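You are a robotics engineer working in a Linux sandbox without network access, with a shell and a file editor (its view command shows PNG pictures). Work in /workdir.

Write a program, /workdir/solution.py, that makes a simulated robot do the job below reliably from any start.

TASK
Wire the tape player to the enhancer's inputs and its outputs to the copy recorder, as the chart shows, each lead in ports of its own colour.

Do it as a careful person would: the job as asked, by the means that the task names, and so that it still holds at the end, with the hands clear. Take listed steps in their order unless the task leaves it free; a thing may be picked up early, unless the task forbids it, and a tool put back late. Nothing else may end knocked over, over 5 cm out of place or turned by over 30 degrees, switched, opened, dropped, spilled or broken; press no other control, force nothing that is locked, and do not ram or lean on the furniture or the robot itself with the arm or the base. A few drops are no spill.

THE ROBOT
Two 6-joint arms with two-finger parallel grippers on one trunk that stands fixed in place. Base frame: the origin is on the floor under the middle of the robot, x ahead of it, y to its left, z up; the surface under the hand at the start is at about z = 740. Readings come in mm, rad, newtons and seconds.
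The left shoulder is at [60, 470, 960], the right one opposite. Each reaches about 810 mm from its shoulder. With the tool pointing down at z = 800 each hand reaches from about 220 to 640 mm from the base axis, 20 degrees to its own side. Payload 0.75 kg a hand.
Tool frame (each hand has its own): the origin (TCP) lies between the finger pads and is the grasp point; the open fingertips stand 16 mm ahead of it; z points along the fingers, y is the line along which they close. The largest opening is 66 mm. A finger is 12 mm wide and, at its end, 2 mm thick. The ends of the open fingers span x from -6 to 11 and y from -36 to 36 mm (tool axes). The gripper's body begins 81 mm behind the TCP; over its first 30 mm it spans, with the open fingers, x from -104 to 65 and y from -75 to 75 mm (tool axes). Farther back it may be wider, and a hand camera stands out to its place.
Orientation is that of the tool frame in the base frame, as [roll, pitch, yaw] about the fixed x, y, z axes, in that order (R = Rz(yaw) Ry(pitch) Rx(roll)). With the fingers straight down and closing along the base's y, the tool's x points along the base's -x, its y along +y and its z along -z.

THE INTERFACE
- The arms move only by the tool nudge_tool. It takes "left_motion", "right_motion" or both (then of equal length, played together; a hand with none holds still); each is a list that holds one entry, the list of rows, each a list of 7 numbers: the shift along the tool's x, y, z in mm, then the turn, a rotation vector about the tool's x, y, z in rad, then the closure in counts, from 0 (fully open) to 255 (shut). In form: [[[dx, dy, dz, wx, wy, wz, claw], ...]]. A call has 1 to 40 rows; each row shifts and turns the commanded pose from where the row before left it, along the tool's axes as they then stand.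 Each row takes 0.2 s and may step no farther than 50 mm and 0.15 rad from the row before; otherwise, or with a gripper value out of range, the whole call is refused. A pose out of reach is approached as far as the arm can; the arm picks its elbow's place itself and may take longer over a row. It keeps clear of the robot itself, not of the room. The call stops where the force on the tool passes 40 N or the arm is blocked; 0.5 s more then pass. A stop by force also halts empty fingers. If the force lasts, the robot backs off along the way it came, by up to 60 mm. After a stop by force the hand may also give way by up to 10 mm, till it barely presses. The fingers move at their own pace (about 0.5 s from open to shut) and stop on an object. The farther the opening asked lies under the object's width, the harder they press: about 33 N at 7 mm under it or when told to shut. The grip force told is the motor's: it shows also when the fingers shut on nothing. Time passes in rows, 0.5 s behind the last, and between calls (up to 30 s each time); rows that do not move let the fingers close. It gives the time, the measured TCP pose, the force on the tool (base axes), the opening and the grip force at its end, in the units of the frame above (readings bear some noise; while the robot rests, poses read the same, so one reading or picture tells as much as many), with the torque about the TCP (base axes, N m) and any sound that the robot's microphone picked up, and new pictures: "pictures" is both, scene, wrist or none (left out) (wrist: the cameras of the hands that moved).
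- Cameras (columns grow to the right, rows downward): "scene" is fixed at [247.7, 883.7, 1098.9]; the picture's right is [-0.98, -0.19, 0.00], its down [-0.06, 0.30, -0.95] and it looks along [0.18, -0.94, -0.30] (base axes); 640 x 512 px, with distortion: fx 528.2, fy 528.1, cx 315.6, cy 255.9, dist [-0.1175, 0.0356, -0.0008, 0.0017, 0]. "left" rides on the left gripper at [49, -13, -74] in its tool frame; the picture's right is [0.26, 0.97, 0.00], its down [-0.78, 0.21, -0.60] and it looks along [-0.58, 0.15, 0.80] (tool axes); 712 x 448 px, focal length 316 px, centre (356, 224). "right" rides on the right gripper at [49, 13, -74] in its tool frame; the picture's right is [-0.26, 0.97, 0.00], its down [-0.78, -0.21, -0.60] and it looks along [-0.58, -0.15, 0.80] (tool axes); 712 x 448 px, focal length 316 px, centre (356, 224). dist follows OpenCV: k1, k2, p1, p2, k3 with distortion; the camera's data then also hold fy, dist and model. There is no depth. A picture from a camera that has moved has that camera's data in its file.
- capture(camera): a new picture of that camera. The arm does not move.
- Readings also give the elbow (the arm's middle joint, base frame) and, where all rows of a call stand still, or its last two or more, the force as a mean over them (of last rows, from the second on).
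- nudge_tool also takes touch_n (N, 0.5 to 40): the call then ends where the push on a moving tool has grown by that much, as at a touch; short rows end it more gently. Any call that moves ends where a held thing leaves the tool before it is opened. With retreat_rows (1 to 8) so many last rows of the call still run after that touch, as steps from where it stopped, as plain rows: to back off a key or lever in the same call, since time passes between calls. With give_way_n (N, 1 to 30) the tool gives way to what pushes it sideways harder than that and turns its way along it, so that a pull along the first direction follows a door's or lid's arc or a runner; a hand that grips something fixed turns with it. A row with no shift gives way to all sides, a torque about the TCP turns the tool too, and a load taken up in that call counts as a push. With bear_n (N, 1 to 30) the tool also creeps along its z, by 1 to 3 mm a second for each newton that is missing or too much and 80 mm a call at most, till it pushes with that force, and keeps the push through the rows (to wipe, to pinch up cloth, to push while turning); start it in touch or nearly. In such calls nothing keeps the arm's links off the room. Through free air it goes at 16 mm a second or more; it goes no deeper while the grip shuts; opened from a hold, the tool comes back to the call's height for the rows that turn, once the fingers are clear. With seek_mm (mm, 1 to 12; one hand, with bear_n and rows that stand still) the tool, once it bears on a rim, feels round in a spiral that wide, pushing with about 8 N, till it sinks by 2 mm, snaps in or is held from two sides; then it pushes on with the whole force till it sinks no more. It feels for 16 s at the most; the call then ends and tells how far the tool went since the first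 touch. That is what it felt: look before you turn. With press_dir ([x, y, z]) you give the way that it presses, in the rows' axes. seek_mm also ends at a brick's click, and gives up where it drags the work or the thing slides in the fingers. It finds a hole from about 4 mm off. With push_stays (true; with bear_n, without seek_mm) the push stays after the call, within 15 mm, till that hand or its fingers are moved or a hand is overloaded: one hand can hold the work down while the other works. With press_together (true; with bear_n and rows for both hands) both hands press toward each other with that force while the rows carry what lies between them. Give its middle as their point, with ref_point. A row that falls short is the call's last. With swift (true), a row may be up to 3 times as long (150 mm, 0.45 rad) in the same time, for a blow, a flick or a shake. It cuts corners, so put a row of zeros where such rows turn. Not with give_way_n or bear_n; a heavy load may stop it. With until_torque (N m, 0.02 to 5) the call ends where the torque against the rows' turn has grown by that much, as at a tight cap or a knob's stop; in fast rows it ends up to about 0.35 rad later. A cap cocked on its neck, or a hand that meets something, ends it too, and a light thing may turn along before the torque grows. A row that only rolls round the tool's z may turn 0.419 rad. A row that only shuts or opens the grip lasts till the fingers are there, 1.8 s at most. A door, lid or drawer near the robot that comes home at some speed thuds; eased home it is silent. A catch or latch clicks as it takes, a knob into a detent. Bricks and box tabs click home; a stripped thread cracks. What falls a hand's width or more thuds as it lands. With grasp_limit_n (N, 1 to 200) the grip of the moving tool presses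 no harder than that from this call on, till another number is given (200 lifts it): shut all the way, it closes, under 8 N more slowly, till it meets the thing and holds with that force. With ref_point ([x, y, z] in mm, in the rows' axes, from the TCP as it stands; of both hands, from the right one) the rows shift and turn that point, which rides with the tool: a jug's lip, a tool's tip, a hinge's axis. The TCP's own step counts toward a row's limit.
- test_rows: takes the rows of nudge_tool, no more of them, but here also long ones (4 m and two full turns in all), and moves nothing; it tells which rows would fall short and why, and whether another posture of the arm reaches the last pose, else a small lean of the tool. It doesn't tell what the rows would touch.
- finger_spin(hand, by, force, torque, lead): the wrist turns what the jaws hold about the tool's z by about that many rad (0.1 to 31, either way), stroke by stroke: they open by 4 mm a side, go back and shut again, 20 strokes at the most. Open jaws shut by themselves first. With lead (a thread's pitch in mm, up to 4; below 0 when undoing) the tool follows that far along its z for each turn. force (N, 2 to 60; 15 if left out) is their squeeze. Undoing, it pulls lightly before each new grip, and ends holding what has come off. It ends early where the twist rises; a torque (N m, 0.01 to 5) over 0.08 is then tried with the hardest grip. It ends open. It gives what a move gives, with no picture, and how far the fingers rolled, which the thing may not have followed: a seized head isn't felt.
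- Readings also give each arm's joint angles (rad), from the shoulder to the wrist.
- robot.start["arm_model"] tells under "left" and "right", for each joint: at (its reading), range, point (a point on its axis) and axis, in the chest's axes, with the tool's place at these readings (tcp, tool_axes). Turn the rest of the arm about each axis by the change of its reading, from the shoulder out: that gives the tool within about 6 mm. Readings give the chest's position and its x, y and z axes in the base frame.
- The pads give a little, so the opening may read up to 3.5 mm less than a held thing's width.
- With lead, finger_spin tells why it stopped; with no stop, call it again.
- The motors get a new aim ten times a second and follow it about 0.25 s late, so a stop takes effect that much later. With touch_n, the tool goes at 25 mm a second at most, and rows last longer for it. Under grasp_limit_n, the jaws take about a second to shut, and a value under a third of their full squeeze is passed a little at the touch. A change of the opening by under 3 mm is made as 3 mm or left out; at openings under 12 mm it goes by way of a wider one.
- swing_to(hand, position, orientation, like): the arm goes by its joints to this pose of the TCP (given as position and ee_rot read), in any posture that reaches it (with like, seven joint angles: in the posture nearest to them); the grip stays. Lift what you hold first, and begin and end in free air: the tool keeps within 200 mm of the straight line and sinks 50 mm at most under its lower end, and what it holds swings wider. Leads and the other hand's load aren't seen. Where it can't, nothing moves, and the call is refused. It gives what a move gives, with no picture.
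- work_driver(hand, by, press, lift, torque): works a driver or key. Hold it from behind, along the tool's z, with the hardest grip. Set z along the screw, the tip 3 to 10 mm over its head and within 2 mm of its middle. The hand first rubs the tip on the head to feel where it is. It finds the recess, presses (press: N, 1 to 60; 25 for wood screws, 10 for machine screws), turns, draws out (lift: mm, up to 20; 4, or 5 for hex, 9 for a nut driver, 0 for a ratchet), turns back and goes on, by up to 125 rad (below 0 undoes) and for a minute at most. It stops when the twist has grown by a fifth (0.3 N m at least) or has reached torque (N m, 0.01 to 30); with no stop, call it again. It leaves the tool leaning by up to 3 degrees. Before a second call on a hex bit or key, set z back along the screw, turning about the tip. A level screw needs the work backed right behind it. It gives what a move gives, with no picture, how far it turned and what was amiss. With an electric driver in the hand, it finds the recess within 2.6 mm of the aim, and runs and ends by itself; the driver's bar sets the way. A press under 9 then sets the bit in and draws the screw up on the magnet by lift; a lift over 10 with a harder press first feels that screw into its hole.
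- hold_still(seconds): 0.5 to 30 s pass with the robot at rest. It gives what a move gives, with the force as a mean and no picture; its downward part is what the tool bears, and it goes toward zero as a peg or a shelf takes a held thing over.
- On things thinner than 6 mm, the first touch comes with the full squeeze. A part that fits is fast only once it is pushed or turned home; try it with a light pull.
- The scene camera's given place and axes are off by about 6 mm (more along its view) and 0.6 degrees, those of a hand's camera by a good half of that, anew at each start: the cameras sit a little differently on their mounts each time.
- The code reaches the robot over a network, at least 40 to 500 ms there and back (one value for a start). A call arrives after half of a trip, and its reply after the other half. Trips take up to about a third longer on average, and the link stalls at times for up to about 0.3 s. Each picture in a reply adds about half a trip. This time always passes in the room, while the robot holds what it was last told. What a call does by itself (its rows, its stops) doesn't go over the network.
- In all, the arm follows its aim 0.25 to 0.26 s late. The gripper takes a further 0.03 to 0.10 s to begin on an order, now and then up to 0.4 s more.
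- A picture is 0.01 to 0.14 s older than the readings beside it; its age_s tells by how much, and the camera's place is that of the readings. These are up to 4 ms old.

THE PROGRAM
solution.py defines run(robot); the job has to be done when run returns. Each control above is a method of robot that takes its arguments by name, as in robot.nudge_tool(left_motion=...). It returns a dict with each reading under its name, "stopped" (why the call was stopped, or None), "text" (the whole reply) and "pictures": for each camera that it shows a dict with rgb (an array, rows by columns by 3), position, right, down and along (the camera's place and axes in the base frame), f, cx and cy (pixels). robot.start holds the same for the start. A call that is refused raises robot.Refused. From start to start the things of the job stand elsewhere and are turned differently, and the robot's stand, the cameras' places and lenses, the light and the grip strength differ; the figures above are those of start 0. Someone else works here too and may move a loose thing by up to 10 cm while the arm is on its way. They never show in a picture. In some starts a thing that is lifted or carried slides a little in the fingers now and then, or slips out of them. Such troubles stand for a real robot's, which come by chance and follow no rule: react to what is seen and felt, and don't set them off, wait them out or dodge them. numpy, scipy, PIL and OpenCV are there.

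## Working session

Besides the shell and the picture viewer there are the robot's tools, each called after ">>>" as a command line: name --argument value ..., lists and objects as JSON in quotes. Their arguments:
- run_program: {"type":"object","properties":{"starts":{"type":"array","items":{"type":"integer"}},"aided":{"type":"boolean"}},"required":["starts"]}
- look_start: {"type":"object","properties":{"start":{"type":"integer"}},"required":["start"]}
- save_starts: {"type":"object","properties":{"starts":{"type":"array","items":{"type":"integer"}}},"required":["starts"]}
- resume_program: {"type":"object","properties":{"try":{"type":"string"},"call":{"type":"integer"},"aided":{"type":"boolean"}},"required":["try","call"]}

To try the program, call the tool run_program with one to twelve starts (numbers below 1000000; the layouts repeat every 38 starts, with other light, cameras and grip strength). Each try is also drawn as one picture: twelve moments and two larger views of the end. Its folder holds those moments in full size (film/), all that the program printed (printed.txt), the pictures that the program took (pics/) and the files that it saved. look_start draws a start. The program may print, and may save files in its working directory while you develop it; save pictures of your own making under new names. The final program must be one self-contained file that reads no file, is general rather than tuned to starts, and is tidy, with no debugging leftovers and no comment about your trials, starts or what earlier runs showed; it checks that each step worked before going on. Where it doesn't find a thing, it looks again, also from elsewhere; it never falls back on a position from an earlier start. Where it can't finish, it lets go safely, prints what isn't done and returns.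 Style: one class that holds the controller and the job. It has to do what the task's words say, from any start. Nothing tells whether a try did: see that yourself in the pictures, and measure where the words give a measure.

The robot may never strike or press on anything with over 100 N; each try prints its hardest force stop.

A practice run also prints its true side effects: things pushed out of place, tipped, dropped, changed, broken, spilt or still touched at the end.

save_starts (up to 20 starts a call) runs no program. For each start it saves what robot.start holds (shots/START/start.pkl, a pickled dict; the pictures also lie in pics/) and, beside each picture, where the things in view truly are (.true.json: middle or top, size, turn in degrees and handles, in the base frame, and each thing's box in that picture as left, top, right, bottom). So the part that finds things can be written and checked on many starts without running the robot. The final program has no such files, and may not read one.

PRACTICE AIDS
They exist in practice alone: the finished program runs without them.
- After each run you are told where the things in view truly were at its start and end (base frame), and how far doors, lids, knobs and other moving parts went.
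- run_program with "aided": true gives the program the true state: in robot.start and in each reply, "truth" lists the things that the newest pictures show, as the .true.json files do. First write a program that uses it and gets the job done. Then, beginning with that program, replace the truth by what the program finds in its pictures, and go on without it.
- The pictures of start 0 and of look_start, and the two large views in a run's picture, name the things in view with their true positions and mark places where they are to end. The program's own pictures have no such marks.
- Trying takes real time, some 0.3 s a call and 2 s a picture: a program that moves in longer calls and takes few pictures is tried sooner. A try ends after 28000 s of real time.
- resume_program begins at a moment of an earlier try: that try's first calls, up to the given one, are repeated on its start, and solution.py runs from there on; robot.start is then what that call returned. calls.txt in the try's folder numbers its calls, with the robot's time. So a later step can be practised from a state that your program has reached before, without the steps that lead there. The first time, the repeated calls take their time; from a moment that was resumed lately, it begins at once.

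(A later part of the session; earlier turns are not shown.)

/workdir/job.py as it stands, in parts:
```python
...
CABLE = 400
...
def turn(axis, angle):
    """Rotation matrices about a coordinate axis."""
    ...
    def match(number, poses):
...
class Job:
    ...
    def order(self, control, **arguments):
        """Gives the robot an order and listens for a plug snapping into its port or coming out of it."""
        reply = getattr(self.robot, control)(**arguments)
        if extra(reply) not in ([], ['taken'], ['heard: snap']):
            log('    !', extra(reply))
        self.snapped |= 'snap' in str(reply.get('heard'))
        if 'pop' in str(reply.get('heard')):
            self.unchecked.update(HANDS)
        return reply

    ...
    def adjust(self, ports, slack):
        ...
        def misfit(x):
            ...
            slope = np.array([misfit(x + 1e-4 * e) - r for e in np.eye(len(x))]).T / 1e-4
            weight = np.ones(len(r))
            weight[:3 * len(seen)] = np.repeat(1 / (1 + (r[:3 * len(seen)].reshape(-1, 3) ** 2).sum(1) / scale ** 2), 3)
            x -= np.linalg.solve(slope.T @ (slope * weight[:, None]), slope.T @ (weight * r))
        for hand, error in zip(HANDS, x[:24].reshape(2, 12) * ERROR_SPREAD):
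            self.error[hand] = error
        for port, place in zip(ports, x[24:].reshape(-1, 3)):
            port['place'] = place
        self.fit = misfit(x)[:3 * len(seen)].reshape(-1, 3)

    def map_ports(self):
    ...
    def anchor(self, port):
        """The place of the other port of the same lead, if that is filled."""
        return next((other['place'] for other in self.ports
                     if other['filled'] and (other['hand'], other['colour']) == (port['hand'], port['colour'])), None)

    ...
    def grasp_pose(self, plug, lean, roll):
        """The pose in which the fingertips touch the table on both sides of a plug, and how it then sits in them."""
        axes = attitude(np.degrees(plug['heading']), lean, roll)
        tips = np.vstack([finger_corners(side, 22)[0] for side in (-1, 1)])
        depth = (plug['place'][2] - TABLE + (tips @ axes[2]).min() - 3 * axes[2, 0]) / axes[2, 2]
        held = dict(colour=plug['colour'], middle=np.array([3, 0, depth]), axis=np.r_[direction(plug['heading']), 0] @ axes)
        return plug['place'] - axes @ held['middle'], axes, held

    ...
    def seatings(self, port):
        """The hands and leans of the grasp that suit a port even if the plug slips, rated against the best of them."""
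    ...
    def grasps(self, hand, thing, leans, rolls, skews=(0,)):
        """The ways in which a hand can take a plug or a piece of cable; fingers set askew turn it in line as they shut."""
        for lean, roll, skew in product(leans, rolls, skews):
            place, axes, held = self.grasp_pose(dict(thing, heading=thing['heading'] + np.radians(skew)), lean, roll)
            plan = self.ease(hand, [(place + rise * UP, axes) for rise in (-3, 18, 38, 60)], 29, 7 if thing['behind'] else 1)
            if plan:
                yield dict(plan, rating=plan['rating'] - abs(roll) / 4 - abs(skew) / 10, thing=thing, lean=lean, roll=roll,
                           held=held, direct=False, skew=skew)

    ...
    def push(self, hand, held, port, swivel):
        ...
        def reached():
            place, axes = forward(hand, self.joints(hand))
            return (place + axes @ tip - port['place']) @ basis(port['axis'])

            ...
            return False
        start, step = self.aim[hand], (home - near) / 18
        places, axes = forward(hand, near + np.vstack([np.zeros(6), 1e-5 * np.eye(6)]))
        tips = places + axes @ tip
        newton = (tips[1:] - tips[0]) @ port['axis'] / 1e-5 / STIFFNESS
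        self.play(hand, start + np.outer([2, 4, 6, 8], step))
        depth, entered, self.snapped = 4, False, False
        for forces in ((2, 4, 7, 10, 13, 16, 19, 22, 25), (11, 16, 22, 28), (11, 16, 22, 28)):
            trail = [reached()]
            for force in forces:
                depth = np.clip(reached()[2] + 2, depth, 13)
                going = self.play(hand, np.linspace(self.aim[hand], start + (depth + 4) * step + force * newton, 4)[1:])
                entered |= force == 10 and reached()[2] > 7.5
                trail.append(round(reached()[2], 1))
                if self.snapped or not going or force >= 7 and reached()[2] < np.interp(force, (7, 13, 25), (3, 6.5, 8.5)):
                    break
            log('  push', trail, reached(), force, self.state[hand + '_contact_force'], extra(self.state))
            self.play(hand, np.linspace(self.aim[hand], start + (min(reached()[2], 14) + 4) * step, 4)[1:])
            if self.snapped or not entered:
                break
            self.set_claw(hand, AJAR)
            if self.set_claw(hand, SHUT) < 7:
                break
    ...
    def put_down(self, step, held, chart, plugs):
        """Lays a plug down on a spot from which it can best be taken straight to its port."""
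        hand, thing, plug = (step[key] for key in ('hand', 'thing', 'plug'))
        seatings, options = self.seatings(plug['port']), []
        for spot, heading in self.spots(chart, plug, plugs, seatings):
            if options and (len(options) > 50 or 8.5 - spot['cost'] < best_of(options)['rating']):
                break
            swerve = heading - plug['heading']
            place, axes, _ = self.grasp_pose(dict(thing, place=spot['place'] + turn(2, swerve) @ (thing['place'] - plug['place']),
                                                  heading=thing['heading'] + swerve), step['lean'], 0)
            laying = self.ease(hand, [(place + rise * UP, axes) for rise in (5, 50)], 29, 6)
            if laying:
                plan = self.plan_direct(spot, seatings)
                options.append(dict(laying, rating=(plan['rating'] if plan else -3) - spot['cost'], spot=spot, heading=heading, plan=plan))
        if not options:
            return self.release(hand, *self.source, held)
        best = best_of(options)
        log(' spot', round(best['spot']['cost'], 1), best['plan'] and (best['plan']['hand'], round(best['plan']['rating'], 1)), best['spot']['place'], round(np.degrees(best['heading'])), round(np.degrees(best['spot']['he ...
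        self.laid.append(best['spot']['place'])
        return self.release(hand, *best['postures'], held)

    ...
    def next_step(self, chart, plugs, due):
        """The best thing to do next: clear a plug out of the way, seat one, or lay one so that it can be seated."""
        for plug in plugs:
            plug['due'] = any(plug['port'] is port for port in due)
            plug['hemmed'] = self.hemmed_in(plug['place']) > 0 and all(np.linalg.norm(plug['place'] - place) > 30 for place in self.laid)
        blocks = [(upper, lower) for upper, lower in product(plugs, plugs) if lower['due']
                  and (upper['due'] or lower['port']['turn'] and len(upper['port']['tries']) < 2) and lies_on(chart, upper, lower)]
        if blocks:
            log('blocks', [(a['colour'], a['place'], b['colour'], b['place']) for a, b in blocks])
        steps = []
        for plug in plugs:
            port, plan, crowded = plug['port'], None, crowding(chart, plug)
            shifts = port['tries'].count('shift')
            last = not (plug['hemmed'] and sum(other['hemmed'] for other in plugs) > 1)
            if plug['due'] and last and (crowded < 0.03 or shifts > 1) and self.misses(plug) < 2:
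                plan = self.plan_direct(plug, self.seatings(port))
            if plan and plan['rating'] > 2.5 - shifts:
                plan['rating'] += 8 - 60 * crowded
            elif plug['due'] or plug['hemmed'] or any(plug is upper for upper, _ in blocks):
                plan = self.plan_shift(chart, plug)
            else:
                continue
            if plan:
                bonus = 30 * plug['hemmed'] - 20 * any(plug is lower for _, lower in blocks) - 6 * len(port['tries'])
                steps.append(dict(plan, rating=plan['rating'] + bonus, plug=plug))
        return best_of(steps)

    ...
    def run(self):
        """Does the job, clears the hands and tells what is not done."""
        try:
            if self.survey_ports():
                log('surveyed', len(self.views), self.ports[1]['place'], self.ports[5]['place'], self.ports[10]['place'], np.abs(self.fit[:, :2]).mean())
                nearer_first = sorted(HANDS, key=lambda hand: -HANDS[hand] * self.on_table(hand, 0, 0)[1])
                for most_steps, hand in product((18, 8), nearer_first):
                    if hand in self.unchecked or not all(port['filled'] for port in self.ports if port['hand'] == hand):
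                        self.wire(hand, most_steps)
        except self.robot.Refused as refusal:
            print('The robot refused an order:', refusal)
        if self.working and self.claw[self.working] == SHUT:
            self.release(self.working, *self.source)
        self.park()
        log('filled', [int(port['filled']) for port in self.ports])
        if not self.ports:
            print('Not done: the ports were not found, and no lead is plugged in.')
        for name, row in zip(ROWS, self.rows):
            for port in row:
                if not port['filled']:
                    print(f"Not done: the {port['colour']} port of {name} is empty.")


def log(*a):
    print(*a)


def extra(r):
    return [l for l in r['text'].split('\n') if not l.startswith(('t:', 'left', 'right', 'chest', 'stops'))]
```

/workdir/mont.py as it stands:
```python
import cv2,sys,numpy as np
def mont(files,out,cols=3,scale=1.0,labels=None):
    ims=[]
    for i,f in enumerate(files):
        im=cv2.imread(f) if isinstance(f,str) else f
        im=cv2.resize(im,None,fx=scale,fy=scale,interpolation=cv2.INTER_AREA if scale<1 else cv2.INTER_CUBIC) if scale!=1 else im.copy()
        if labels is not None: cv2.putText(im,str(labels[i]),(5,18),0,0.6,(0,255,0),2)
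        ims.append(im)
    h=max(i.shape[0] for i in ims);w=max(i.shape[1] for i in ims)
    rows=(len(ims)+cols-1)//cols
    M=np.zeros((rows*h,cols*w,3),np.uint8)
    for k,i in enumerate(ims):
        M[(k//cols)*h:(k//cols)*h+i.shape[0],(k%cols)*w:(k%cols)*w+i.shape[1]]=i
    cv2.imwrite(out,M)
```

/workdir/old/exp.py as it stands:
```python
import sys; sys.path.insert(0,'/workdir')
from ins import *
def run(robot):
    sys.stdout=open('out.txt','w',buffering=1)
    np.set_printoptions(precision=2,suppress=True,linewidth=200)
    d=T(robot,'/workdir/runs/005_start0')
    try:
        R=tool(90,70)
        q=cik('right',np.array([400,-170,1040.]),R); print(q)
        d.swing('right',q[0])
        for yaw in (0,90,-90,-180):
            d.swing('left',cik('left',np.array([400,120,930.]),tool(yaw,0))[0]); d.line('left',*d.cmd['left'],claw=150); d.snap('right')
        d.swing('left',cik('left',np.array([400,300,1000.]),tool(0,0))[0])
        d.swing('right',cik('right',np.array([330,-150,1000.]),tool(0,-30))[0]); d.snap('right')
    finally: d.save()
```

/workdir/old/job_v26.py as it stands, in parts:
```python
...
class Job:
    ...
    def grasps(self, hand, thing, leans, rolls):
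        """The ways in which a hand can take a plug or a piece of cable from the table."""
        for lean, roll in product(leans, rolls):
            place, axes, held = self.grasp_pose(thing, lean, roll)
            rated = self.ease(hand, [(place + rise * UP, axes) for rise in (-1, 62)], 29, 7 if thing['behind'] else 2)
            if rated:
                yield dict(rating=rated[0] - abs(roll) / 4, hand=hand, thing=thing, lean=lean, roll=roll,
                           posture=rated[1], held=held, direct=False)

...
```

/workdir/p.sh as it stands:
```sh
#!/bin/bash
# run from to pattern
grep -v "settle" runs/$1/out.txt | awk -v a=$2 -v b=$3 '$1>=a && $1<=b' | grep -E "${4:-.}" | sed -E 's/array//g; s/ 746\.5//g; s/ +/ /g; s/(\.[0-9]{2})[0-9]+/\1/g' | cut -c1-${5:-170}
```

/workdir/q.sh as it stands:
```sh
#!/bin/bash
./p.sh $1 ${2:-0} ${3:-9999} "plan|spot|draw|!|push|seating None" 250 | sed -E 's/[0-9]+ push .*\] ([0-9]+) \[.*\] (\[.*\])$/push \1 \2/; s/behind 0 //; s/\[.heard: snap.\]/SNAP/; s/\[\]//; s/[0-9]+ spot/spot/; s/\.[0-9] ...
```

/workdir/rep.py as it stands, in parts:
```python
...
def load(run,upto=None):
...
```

```bash
cd /workdir && sed -n 225,262p runs/029_start60/out.txt | cut -c1-230; sed -n 538,545p runs/029_start60/calls.txt | cut -c1-260; ./q.sh 029_start89
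```

```text
498    settle [ 0.1  1.  -0.7]
499   down 0.1 [-8.6, 10.2, 6.8]
501   shut [-7.3, 7.0, 3.6] width 11.8
504   inspect 133 [ 2.1  0.6 11.5] [ 1.3 36.2] 0.9 11.8
504  seating (7.1, 10)
506   inspect 134 [ 2.5  0.7 11.5] [ 1.5 36. ] 0.97 11.8
506   hole [0.4 0.1 0. ]
507    settle [-3.6 -0.5  2.2]
508    settle [0.4 0.2 0.1]
515   push [array([-1.2,  0.1,  2.8]), 3.3, 4.7, 9.0, 10.2, 11.1, 16.3] [-0.3 -0.5 16.3] 16 [4.1, -5.2, 14.5] ['heard: snap']
520   check 135 1 [(1, 0), (1, 0), (0, 1)]
528 plugs 139 r(550,-21,265;40,191;0.00)
528 plan left red enh [550.7 -21.1 746.5] 31.5 behind 128 15 0 shift
530  near cable 140 [(array([-12.1,   1.3,   0. ]), 342, -16), (array([ 2.9, -6.7,  0. ]), 372, -7), (array([-11.1,   2.3,   0. ]), 332, -11), (array([11.9, -7.7,  0. ]), 22, -14)]
530   grasp 9.2 roll 0 skew 0 [ 0.8  1.   1.  -0.2  0.9  0.7]
532    settle [-1.6 -1.7  3.2]
533    settle [-1.4  0.7 -0.5]
534    settle [ 0.2 -0.9  0.1]
535   down -0.3 [-8.3, 7.5, 10.0]
537   shut [-5.6, 6.0, 5.1] width 1.3
538  spot -0.9 ('right', 8.0) [ 400.2 -135.5  746.5] -72 -83 8
541     ! ['stopped in row 1 (left hand): the force on the tool passed its limit at 40 N (the readings are from after the stop); the commanded pose is now the measured one']
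544   check 141 1 [(1, 0), (1, 0), (0, 1)]
552 plugs 145 r(513,-38,343;75,101;0.00)
552 plan right red enh [513.7 -38.8 746.5] 40.3 behind 0 37 0 direct
555  near 146 [(array([ 0.3, -0. ,  0. ]), 3, 1.3, 0.0)]
555   dodge [0.025, 0.013, 0.0, 0.013, 0.025]
555   grasp 9.2 roll 0 skew 0 [ 0.9  1.1  0.9 -0.7  1.   1.5]
557    settle [ 0.4 -0.8 -1.1]
558    settle [ 1.2  1.2 -0.1]
559    settle [ 0.7 -0.5 -0.7]
560   down 0.2 [-8.1, -8.0, 7.4]
562   shut [-3.7, -3.0, 2.7] width 11.8
565   inspect 147 [ 4.2 -0.6 13.2] [-1.7 37.2] 0.93 11.8
565  seating (7.1, 0)
567   inspect 148 [ 4.2 -0.5 12.4] [-2.1 36.2] 0.93 12.0
567   hole [-0.2  0.4  0. ]
568    settle [2.3 0.1 1.3]
538 909.0 s nudge_tool
539 916.1 s nudge_tool
540 918.1 s nudge_tool
541 918.9 s nudge_tool
542 921.1 s nudge_tool
543 923.7 s nudge_tool
544 923.8 s capture
545 926.0 s nudge_tool
63 right yellow deck [ 329 -485 ] 38 30 0 shift spot -4 ('right', 9) [ 325. -550. ] -90 -95 2
86 right yellow enh [ 349 -176 ] 38 0 0 shift spot -0 ('right', 8) [340. -70. ] 108 102 13
110 right yellow deck [ 335 -435 ] 40 37 0 direct push 19 SNAP
150 right red deck [ 281 -449 ] 16 37 0 direct push 16 SNAP
187 right white deck [ 254 -526 ] 13 42 -7 direct push 25 push 28 push 28 push 25 255 seating None
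289 draw right white [ 344. -435. 742.] 310 0 0 82
316 right white deck [ 376 -338 ] 20 behind 58 0 0 shift spot -2 ('right', 8) [ 295. -404 ] -90 -75 5
339 right white deck [ 291 -411 ] -1 37 0 direct push 25 push 22 SNAP
383 right white enh [ 203 -143 ] -0 behind 58 15 10 shift spot -1 ('right', 8) [ 295. -134 ] 108 106 9
406 right white enh [ 300 -132 ] 10 42 0 direct push 13 SNAP
442 right red enh [ 240. -118 ] 12 42 0 direct push 13 SNAP
482 right yellow enh [339 -88] 9 37 0 direct push 7 push 7 push 7 push 13 SNAP
562 left white deck [327 354] 16 37 0 direct push 16 SNAP
598 left yellow deck [292 291] 16 37 0 direct push 19 SNAP
636 left red deck [253 324] 13 37 7 direct push 19 SNAP
674 right white enh [347 -3] 13 32 0 direct push 7 push 7 push 7 push 7 push 13 SNAP
756 left yellow enh [305 -57] 16 37 0 direct push 13 SNAP
795 left red enh [247 -74] 14 37 0 direct push 13 SNAP
```

```bash
cd /workdir && cat harness.py | head -70; python3 - <<'E'
import pickle
L=pickle.load(open('runs/029_start60/log.pkl','rb'))
print(type(L),len(L))
for i in range(534,545):
    e=L[i]
    if isinstance(e,dict):
        print(i,{k:(v if k in('left_position','left_contact_force','left_grip_width','stopped','name') else None) for k,v in e.items() if k in('left_position','left_contact_force','left_grip_width','stopped','name')})
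    else:
        r=[x for x in e if isinstance(x,dict) and 'left_position' in x]
        print(i,e[0], r and (r[0]['left_position'],r[0]['left_contact_force'],r[0]['left_grip_width']))
E
```

```text
class Spy:
    def __init__(s, robot):
        s.rb = robot; s.start = robot.start; s.Refused = robot.Refused; s.log = []; s.job = None
    def __getattr__(s, name):
        def call(**kw):
            assert len(s.log) < 1200, 'cap'
            r = getattr(s.rb, name)(**kw)
            s.log.append(dict(name=name, kw=kw, r=r))
            return r
        return call
    def save(s):
        import pickle
        pickle.dump((s.start, s.log), open('log.pkl', 'wb'))


def restore(robot, run):
    import pickle, sys
    sys.stdout = open('out.txt', 'w', buffering=1)
    np.set_printoptions(precision=1, suppress=True, linewidth=200, legacy='1.25')
    s, L = pickle.load(open('/workdir/runs/' + run + '/log.pkl', 'rb'))
    spy = Spy(robot); now = spy.start; spy.start = s
    j = Job(spy)
    j.error, j.rows = pickle.load(open('/workdir/runs/' + run + '/cal.pkl', 'rb')); j.ports = sum(j.rows, [])
    for l in L[:53]:
        r = l['r']
        if 'left_joint angles' in r: j.state = r
        for h, p in r['pictures'].items(): j.keep(h, p)
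    j.state = robot.hold_still(seconds=0.5)
    for h in HANDS:
        w = j.state[h + '_grip_width']; j.claw[h] = 0 if w > 50 else AJAR if w > 20 else SHUT
        j.swing(h, j.aim_for(h, j.joints(h)))
    return j, spy
<class 'tuple'> 2Traceback (most recent call last):
  File "<stdin>", line 5, in <module>
IndexError: tuple index out of range
```

```bash
cd /workdir && cat vw.py; ls runs/029_start60/pics | head -5; ls runs/029_start60/pics | wc -l; sed -n 95,135p runs/029_start89/out.txt | cut -c1-200
```

```text
import sys,glob,cv2,numpy as np
from mont import mont
run=sys.argv[1]; F=sorted(glob.glob(f'runs/{run}/pics/*.png'),key=lambda f:int(f.split('/')[-1].split('_')[0]))
import pickle
s,L=pickle.load(open(f'runs/{run}/log.pkl','rb'))
V=[s['pictures'][h]['rgb'] for h in ('left','right')]+[p['rgb'] for l in L for h,p in l['r']['pictures'].items() if h!='scene']
ids=[int(a) for a in sys.argv[2].split(',')]
mont([(255*(V[i-1][...,::-1]/255.)**.7).astype('uint8') for i in ids],'v/a.png',int(sys.argv[3]) if len(sys.argv)>3 else 3,float(sys.argv[4]) if len(sys.argv)>4 else 0.85,ids)
000_left.json
000_left.png
000_right.json
000_right.png
000_scene.json
314
237    settle [-0.6 -0.2 -1.1]
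238    settle [1.6 0.8 0.1]
239    settle [-0.3 -0.7 -0.2]
249   push [array([-0.2,  0.7,  3.2]), 3.4, 6.0, 7.7, 9.6, 10.6, 11.2, 12.1, 13.9, 15.3] [-1.4  0.5 15.3] 25 [-23.1, 3.6, -6.7] []
253  seating (8.0, -20)
255   inspect 64 [ 8.   1.1 27.9] [-2.3 53.5] 0.38 0.0
255   hole None
255  seating None
261   check 67 3 [(1, 0), (1, 0), (0, 0)]
269 plugs 71 w(227,-182,94;80,266;0.00) r(241,-112,97;77,188;0.00) y(305,-50,274;80,-189;0.00) y(337,-79,83;81,166;0.00) r(254,-19,269;79,-222;0.00) w(349,12,274;57,-246;0.00) w(327,358,91;81,-288;0.0
271 plugs 72 w(227,-182,94;80,266;0.00) r(241,-112,97;75,188;0.00) y(305,-50,274;80,-189;0.00) y(337,-79,83;78,166;0.00) r(254,-19,269;79,-222;0.00) w(349,12,274;57,-246;0.00) w(327,358,91;81,-288;0.0
273 plugs 73 w(227,-182,94;54,267;0.00) r(241,-112,97;81,188;0.00) y(305,-50,274;80,-189;0.00) y(337,-79,83;81,166;0.00) r(254,-19,269;79,-222;0.00) w(349,12,274;57,-246;0.00) w(327,358,91;81,-288;0.0
275 plugs 74 w(227,-182,94;54,267;0.00) r(254,-22,270;80,-222;0.00) r(241,-112,97;81,188;0.00) w(349,8,273;81,-248;0.00) y(337,-79,83;81,165;0.00) y(305,-51,277;81,-188;0.00) w(327,358,91;81,-288;0.00
277 plugs 75 w(227,-183,93;54,266;0.00) r(254,-22,270;80,-222;0.00) r(241,-112,97;81,187;0.00) w(349,8,273;81,-248;0.00) y(337,-79,83;81,167;0.00) y(305,-51,277;81,-188;0.00) w(327,358,91;81,-288;0.00
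279 plugs 76 w(227,-184,93;53,266;0.00) r(242,-113,97;81,186;0.00) r(254,-22,270;80,-222;0.00) w(349,8,274;81,-249;0.00) y(338,-79,83;81,169;0.00) y(305,-52,274;81,-188;0.00) w(327,358,91;81,-288;0.00
281 plugs 77 w(227,-184,93;53,266;0.00) r(242,-113,97;81,186;0.00) r(254,-22,270;80,-222;0.00) y(336,-80,84;81,169;0.00) w(349,8,274;81,-249;0.00) y(305,-52,272;81,-187;0.00) w(327,358,91;81,-288;0.00
283 plugs 78 w(347,8,274;81,-246;0.00) w(227,-184,93;53,266;0.00) r(242,-113,97;81,186;0.00) r(254,-22,270;79,-223;0.00) y(336,-80,84;81,169;0.00) y(305,-52,272;81,-186;0.00) w(327,358,91;81,-288;0.00
285 plugs 79 w(347,8,274;81,-246;0.00) w(227,-184,93;81,266;0.00) r(242,-113,97;81,186;0.00) r(254,-22,270;79,-223;0.00) y(336,-80,84;81,169;0.00) y(305,-52,272;81,-186;0.00) w(327,358,91;81,-288;0.00
287 plugs 80 w(347,8,274;81,-246;0.00) w(227,-184,93;81,266;0.00) r(242,-113,97;79,186;0.00) r(254,-22,270;79,-223;0.00) y(336,-80,84;74,169;0.00) y(305,-52,272;81,-186;0.00) w(327,358,91;81,-288;0.00
289 plugs 81 w(347,8,274;81,-246;0.00) w(227,-184,93;81,266;0.00) r(242,-113,97;79,186;0.00) r(254,-22,270;79,-223;0.00) y(336,-80,84;74,169;0.00) y(305,-52,272;81,-186;0.00) w(327,358,91;81,-288;0.00
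289 draw right white [ 344. -435.  742.] 310 0 0 82
291  near cable 82 [(array([-15.,  17.,   0.]), -30, -23), (array([  0., -15.,   0.]), 20, -15), (array([-11.,   2.,   0.]), -20, -11), (array([-13.,   9.,   0.]), -20, -16), (array([-14.,  20.,   0.]
291   grasp 7.8 roll 0 skew 0 [0.1 0.3 2.4 0.  0.4 1.3]
293    settle [ 3.3  1.2 -0.5]
294    settle [0.1 0.3 0.2]
295   down -0.0 [-0.7, -2.7, 16.4]
297   shut [0.9, -0.2, 3.3] width 1.3
308   relocate [[-5.2 10.2 -0.1]]
308   check 85 3 [(1, 0), (1, 0), (0, 1)]
316 plugs 89 w(223,-172,61;17,249;0.00) w(376,-338,15;43,222;0.18) r(241,-112,97;75,186;0.00) y(304,-51,274;81,-188;0.00) y(337,-79,85;81,160;0.00) w(348,11,274;57,-250;0.00) r(255,-19,269;79,-223;0.0
316 plan right white deck [ 376.1 -338.6  746.5] 20.5 behind 58 0 0 shift
318  near cable 90 [(array([-1.2, -0.3,  0. ]), -1, -1), (array([6.8, 5.7, 0. ]), 9, -11), (array([8.8, 7.7, 0. ]), 9, -25)]
318   grasp 7.9 roll 0 skew 0 [ 0.4  0.3  2.4  0.   0.4 -0.1]
320    settle [ 3.6  1.  -1.7]
321    settle [ 0.6 -0.1 -0.3]
322   down -0.2 [-2.8, -0.4, 19.0]
324   shut [-4.2, 2.6, 10.3] width 2.5
325  spot -2.0 ('right', 8.9) [ 295.  -404.8  746.5] -90 -75 5
331   check 91 1 [(1, 0), (1, 0), (0, 1)]
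339 plugs 95 w(291,-411,280;78,179;0.00) r(242,-113,97;75,179;0.00) w(196,-116,106;79,187;0.00) y(305,-52,274;80,-185;0.00) y(337,-81,83;81,162;0.00) w(349,10,274;57,-243;0.00) r(253,-21,268;81,-219;0
339 plan right white deck [ 291.6 -411.1  746.5] -1.1 behind 0 37 0 direct
```

```bash
cd /workdir && python3 - <<'E'
import pickle
s,L=pickle.load(open('runs/029_start60/log.pkl','rb'))
for i in range(534,544):
    e=L[i]; r=e['r']
    print(i+1,e['name'],r.get('left_position'),r.get('left_contact_force'),r.get('left_grip_width'),r.get('left_joint angles'), len(e['kw'].get('left_motion',[[0]])[0]))
E
python3 vw.py 029_start60 139,140,141,142,143,146 3 0.7
```

```text
535 nudge_tool [487.4, 51.1, 759.8] [-8.3, 7.5, 10.0] 28.1 [0.836, 0.988, 0.0, 1.009, -0.225, 0.948, 0.691] 4
536 nudge_tool [487.3, 51.1, 759.8] [-9.3, 9.1, 8.2] 28.1 [0.836, 0.988, 0.0, 1.009, -0.225, 0.948, 0.691] 1
537 nudge_tool [486.5, 47.5, 759.6] [-5.6, 6.0, 5.1] 1.3 [0.841, 0.99, 0.0, 1.005, -0.229, 0.941, 0.7] 2
538 nudge_tool [490.6, 46.9, 821.9] [4.0, -4.7, -2.8] 1.3 [0.836, 0.895, 0.0, 0.974, -0.209, 1.056, 0.665] 7
539 nudge_tool [361.3, -54.1, 804.6] [2.6, 22.0, 1.6] 1.5 [1.15, 1.073, 0.0, 0.688, -0.321, 1.316, 1.229] 12
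540 nudge_tool [358.3, -52.0, 761.5] [5.2, 17.9, 7.5] 1.5 [1.152, 1.133, 0.0, 0.714, -0.325, 1.246, 1.25] 7
541 nudge_tool [358.1, -49.6, 762.5] [-0.9, 8.3, -0.2] 13.0 [1.152, 1.131, 0.0, 0.714, -0.325, 1.258, 1.251] 2
542 nudge_tool [355.0, -64.4, 822.2] [12.3, -1.3, -5.0] 30.2 [1.166, 1.045, 0.0, 0.684, -0.319, 1.309, 1.232] 8
543 nudge_tool [513.2, 11.5, 985.2] [-0.3, -0.5, -3.5] 65.9 [0.869, 0.894, 0.0, 0.475, -0.262, 1.367, 0.552] 10
544 capture None None None None 1
```

View /workdir/v/a.png

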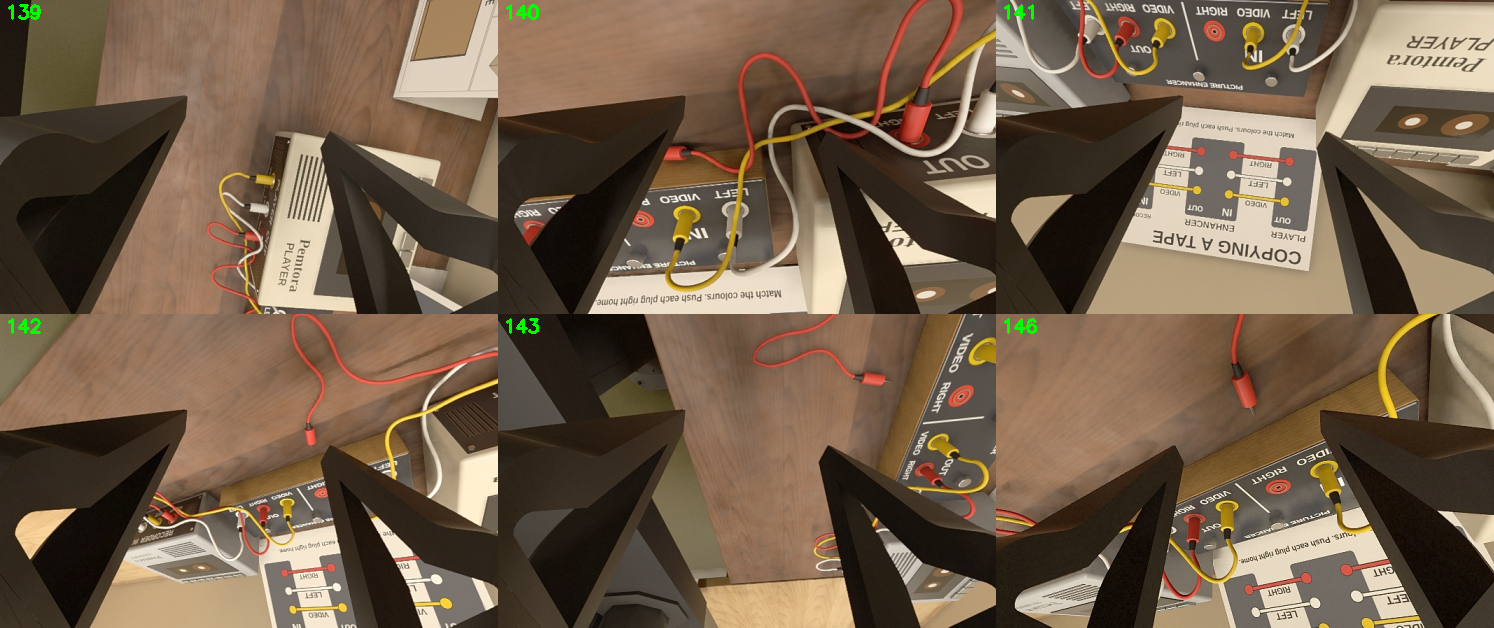

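```bash
cd /workdir && python3 - <<'E'
import pickle,numpy as np,glob,re
np.set_printoptions(precision=0,suppress=True)
err,rows=pickle.load(open('runs/029_start60/cal.pkl','rb'))
for r in rows:
    print([(p['colour'],p['place']) for p in r])
E
cat exp.py; grep -h ' plan ' runs/02[6-9]_*/out.txt | grep -v 'behind 0' | sed -E 's/.*(enh|deck).*behind ([0-9]+).*/\1 \2/' | sort | uniq -c
```

```text
[('yellow', array([529., 259., 790.])), ('white', array([530., 214., 790.])), ('red', array([532., 170., 790.]))]
[('white', array([593.,  38., 790.])), ('yellow', array([594.,  -7., 790.])), ('red', array([594., -52., 790.]))]
[('yellow', array([ 595., -112.,  790.])), ('red', array([ 595., -157.,  790.])), ('white', array([ 595., -202.,  790.]))]
[('red', array([ 550., -336.,  790.])), ('yellow', array([ 550., -381.,  790.])), ('white', array([ 550., -426.,  790.]))]

def run(robot):
    import sys,pickle,copy
    sys.stdout=open('out.txt','w',buffering=1)
    np.set_printoptions(precision=1,suppress=True,linewidth=200,legacy='1.25')
    spy=Spy(robot); j=Job(spy)
    global log
    log=lambda *a: print(len(spy.log),*a)
    try:
        j.run()
    except Exception:
        import traceback; traceback.print_exc(file=sys.stdout)
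    finally:
        spy.save()
        pickle.dump((j.error,[[{k:v for k,v in p.items() if k!='seen'} for p in r] for r in j.rows]),open('cal.pkl','wb'))
      1 deck 108
      3 deck 128
      1 deck 48
      2 deck 58
      1 deck 68
      1 deck 78
      1 deck 98
      1 enh 108
      3 enh 128
      2 enh 138
      3 enh 148
     12 enh 38
      4 enh 48
      9 enh 58
      4 enh 68
      4 enh 78
      5 enh 88
      1 enh 98
```

```bash
cd /workdir && cat > t30.py <<'E'
import pickle,numpy as np,glob,re,sys
np.set_printoptions(precision=0,suppress=True)
for d in sorted(glob.glob('runs/02[89]_*')):
    lines=open(d+'/out.txt').read().split('\n')
    s,L=pickle.load(open(d+'/log.pkl','rb'))
    err,rows=pickle.load(open(d+'/cal.pkl','rb'))
    plan=None
    for l in lines:
        m=re.match(r'(\d+) plan (\w+) (\w+) (\w+) \[(.*?)\] \S+ behind (\d+)',l)
        if m: plan=m
        m=re.match(r'(\d+)  spot',l)
        if m and plan:
            n=int(m.group(1)); h=plan.group(2)
            F=[np.linalg.norm(L[i]['r'][h+'_contact_force'][:2]) for i in (n,n+1) if h+'_contact_force' in L[i]['r']]
            pos=np.array(L[n+1]['r'][h+'_position'])
            a=min((np.linalg.norm(p['place']-pos) for r in (rows[0],rows[3]) for p in r if p['colour']==plan.group(3)))
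            if int(plan.group(6))>0 or max(F)>14: print(d[5:],n,plan.group(2,3,4,6),np.array(F),'hold-anchor',round(a),'ratio',round(a/(400-int(plan.group(6))),2))
E
python3 t30.py
```

```text
028_start60 1109 ('left', 'red', 'enh', '148') [16. 11.] hold-anchor 295 ratio 1.17
028_start65 550 ('right', 'white', 'deck', '128') [5. 1.] hold-anchor 108 ratio 0.4
028_start72 318 ('right', 'white', 'enh', '58') [7. 1.] hold-anchor 279 ratio 0.81
028_start72 677 ('left', 'yellow', 'enh', '88') [6. 1.] hold-anchor 224 ratio 0.72
029_start60 538 ('left', 'red', 'enh', '128') [22. 19.] hold-anchor 283 ratio 1.04
029_start81 658 ('right', 'white', 'deck', '128') [6. 1.] hold-anchor 144 ratio 0.53
029_start83 353 ('right', 'yellow', 'enh', '88') [6. 0.] hold-anchor 193 ratio 0.62
029_start83 377 ('right', 'yellow', 'enh', '88') [2. 1.] hold-anchor 194 ratio 0.62
029_start83 456 ('left', 'white', 'deck', '68') [5. 2.] hold-anchor 195 ratio 0.59
029_start86 504 ('left', 'yellow', 'enh', '38') [4. 5.] hold-anchor 282 ratio 0.78
029_start89 325 ('right', 'white', 'deck', '58') [4. 0.] hold-anchor 156 ratio 0.46
029_start89 392 ('right', 'white', 'enh', '58') [5. 1.] hold-anchor 259 ratio 0.76
```

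```bash
cd /workdir && cat > ed29.py <<'E'
s=open('job.py').read()
def rep(a,b):
    global s
    assert s.count(a)==1,(s.count(a),a)
    s=s.replace(a,b)
rep("""        seatings, options = self.seatings(plug['port']), []
""","""        seatings, anchor, options = self.seatings(plug['port']), self.anchor(plug['port']), []
""")
rep("""            place, axes, _ = self.grasp_pose(dict(thing, place=spot['place'] + turn(2, swerve) @ (thing['place'] - plug['place']),
                                                  heading=thing['heading'] + swerve), step['lean'], 0)
""","""            hold = spot['place'] + turn(2, swerve) @ (thing['place'] - plug['place'])
            if anchor is not None and np.linalg.norm(hold - anchor) > 0.9 * (CABLE - thing['behind']):
                continue
            place, axes, _ = self.grasp_pose(dict(thing, place=hold, heading=thing['heading'] + swerve), step['lean'], 0)
""")
rep("""        except self.robot.Refused as refusal:
            print('The robot refused an order:', refusal)
""","""        except Exception as trouble:
            print('The work was broken off:', repr(trouble))
            log(__import__('traceback').format_exc())
""")
open('job.py','w').write(s)
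E
python3 ed29.py && cp job.py old/job_v29.py && cat > fin.py <<'E'
import re
s=open('job.py').read()
def rep(a,b):
    global s
    assert s.count(a)==1,(s.count(a),a)
    s=s.replace(a,b)
s=s[:s.index('def log(*a):')]+'def run(robot):\n    Job(robot).run()\n'
rep("        if extra(reply) not in ([], ['taken'], ['heard: snap']):\n","")
rep("        if blocks:\n","")
s=''.join(l for l in s.splitlines(True) if not l.lstrip().startswith('log('))
rep("            trail = [reached()]\n","")
rep("                trail.append(round(reached()[2], 1))\n","")
rep("        self.fit = misfit(x)[:3 * len(seen)].reshape(-1, 3)\n","")
rep(", direct=False, skew=skew)",", direct=False)")
rep(", spot=spot, heading=heading, plan=plan))",", spot=spot))")
open('solution.py','w').write(s)
E
python3 fin.py && python3 -m py_compile solution.py && (python3 -m pyflakes solution.py 2>&1 | head); grep -n "log\b\|extra(\|print\|open(\|#" solution.py; diff <(cat job.py) solution.py | grep '^>' ; wc solution.py; awk 'length>135' solution.py | wc -l; awk 'length>120' solution.py | wc -l
```

```text
python3.13: No module named pyflakes
671:            size = np.log(np.linalg.norm(local, axis=1) / distances) / 0.05
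770:            logs = np.log(sample(image, pixels))
1295:            print('The work was broken off:', repr(trouble))
1300:            print('Not done: the ports were not found, and no lead is plugged in.')
1304:                    print(f"Not done: the {port['colour']} port of {name} is empty.")
>                            held=held, direct=False)
>                 options.append(dict(laying, rating=(plan['rating'] if plan else -3) - spot['cost'], spot=spot))
> def run(robot):
>     Job(robot).run()
 1308  9103 74469 solution.py
5
46
```

```bash
cd /workdir && cat > lint.py <<'E'
import ast,sys,re,builtins
src=open('solution.py').read(); t=ast.parse(src)
top={n.name for n in t.body if isinstance(n,(ast.FunctionDef,ast.ClassDef))}
for n in t.body:
    if isinstance(n,ast.Assign):
        top|={x.id for x in ast.walk(n) if isinstance(x,ast.Name) and isinstance(x.ctx,ast.Store)}
    if isinstance(n,(ast.Import,ast.ImportFrom)):
        top|={(a.asname or a.name) for a in n.names}
loads=[x.id for x in ast.walk(t) if isinstance(x,ast.Name) and isinstance(x.ctx,ast.Load)]
print('unused top',[n for n in top if n not in loads])
fs=[n for n in t.body if isinstance(n,ast.FunctionDef)]+[m for n in t.body if isinstance(n,ast.ClassDef) for m in n.body if isinstance(m,ast.FunctionDef)]
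attrs=[x.attr for x in ast.walk(t) if isinstance(x,ast.Attribute) and isinstance(x.ctx,ast.Load)]
for f in fs:
    st={x.id for x in ast.walk(f) if isinstance(x,ast.Name) and isinstance(x.ctx,ast.Store)}|{x.arg for x in ast.walk(f) if isinstance(x,ast.arg)}|{x.name for x in ast.walk(f) if isinstance(x,ast.FunctionDef) and x is not f}
    ld={x.id for x in ast.walk(f) if isinstance(x,ast.Name) and isinstance(x.ctx,ast.Load)}
    if st-ld-{'_'}: print(f.name,'unused',st-ld-{'_'})
    if st&top: print(f.name,'shadows',st&top)
    und=ld-st-top-set(dir(builtins))
    if und: print(f.name,'UNDEFINED',und)
    if f.name not in loads and f.name not in attrs: print('never called',f.name)
    if not ast.get_docstring(f): print('  nodoc',f.name,end=';')
print()
for k in sorted(set(re.findall(r'[(, ](\w+)=',src))):
    if f"'{k}'" not in src: print('key/kw',k,end='; ')
E
python3 lint.py; awk 'length>128 {print FILENAME": "FNR": "length}' solution.py | wc -l
```

```text
unused top ['run']
  nodoc unit;  nodoc spin;  nodoc best_of;find_discs shadows {'around'}
  nodoc ramp;  nodoc direction;  nodoc patch;find_plugs shadows {'tail'}
  nodoc run;never called __init__
  nodoc __init__;  nodoc reading;  nodoc joints;  nodoc mount;  nodoc keep;  nodoc look;  nodoc camera;clearance unused {'self'}
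droop unused {'self'}
aim_for shadows {'direction'}
  nodoc aim_for;shift_to unused {'self'}
cluster unused {'self'}
  nodoc refine;  nodoc set_claw;grasp_pose unused {'self'}
seat_pose unused {'self'}
  nodoc shows_hole;run UNDEFINED {'trouble'}

key/kw above; key/kw borderMode; key/kw camera; key/kw default; key/kw direction; key/kw earlier; key/kw endpoint; key/kw error; key/kw initial; key/kw keepdims; key/kw key; key/kw least; key/kw like; key/kw margin; key/kw orientation; key/kw pace; key/kw return_index; key/kw skews; 21
```

```bash
cd /workdir && awk 'length>126 {print FNR": "$0}' solution.py
```

```text
238:             for shifts, turns in ((np.arange(-8, 9, 2), np.arange(0, 360, 15)), (np.arange(-2, 2.1, 0.5), np.arange(-12, 13, 2))):
288:             pieces += [dict(colour=colour, place=np.r_[place, TABLE + 2], heading=headings[filled.argmax()] + flip, behind=CABLE)
295:     course = np.vstack([plug['place'][:2] + np.outer(np.arange(12, -19, -5), direction(plug['heading'])), plug['cable'][:length // 5]])
300:     """Whether one plug, or the cable behind it, lies on another lead near its plug, or so close to that as to hinder the fingers."""
410:         """Joint angles for a pose, if they are within their ranges and the arm is neither folded nor its wrist straight or flipped."""
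429:                 spans = ((-36, -151, -90), (90, 151, 0)), ((42, -125, -90), (80, 125, 18)), ((130, -220, -90), (260, 220, 220))
431:         return boxes + [box(port['place'], basis(-port['axis']), (-7, -7, 0), (7, 7, 45)) for port in self.ports if port['filled']]
440:                     span = ((-35, 30 * outward - 50, 0), (25, 30 * outward + 50, 95)) if port['axis'][2] else ((-90, -30, -50), (0, 30, 5))
672:             return np.r_[np.c_[pixels, size].ravel(), x[:24], (places[:, 2] - PORT_HEIGHT) / 0.5, (places - first).ravel() / 100]
744:         """A plan of the table at a pixel a millimetre: how red, yellow, white and dark it is, and whether and how well it was seen."""
755:                 outline = cv2.convexHull(np.int32(local[:, :2] / np.maximum(local[:, 2:], 5) * view['focal'] + view['centre']))
831:         bend = 5 * min(postures[:, 4].min(), 0.7) + 4 * min(postures[:, 2].min(), 0.8) - 5 * max(np.abs(postures[:, 5]).max() - 2.8, 0)
869:                        for seating in seatings for grasp in self.grasps(seating['hand'], plug, [seating['lean']], (0, -7, 7), SKEWS))
927:         self.play(hand, self.aim[hand] + np.outer([0.4, 0.7, 0.9, 1], sink * (forward(hand, self.joints(hand))[0][2] - floor)))
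1001:             place = (port['place'] if hole is None else hole) + np.c_[toward_hand, np.cross(port['axis'], toward_hand)] @ offset
1015:         for row, width, depth in ((player, 110, 100), (player, 150, 45), (enhancer, 180, 105), (recorder, 150, 45), (recorder, 110, 100)):
1022:         """Ways to lay a plug down with its cable at ease, clear of other leads and in reach, each with how it will come to rest."""
1046:             reaching = np.min([np.maximum(np.linalg.norm(places - 120 * direction(rests) - SHOULDER[:2] * [1, HANDS[seating['hand']]], axis=1)
1049:             choices += [(cost, *place, heading, rest) for cost, place, rest in zip(costs + bending + reaching + turning, places, rests)]
1111:             tries = (self.look_at(hand, row[1]['place'], distance, HANDS[hand] * heading, 25, 0.5) for distance in (220, 270, 320))
1142:             astray = anchor is not None and np.linalg.norm(plug['cable'][-1] - anchor[:2]) + 5 * len(plug['cable']) > CABLE + 200
1177:             upright, leans, rolls = (0, (0, -15, 15), (0, -10, 10)) if thing['behind'] else (15, range(-20, 41, 10), range(-28, 29, 7))
1196:             plug['hemmed'] = self.hemmed_in(plug['place']) > 0 and all(np.linalg.norm(plug['place'] - place) > 30 for place in self.laid)
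1198:                   and (upper['due'] or lower['port']['turn'] and len(upper['port']['tries']) < 2) and lies_on(chart, upper, lower)]
1251:                 goal = anchor + unit(goal - anchor) * min(np.linalg.norm(goal - anchor), np.linalg.norm(piece['place'] - anchor) + 20)
```

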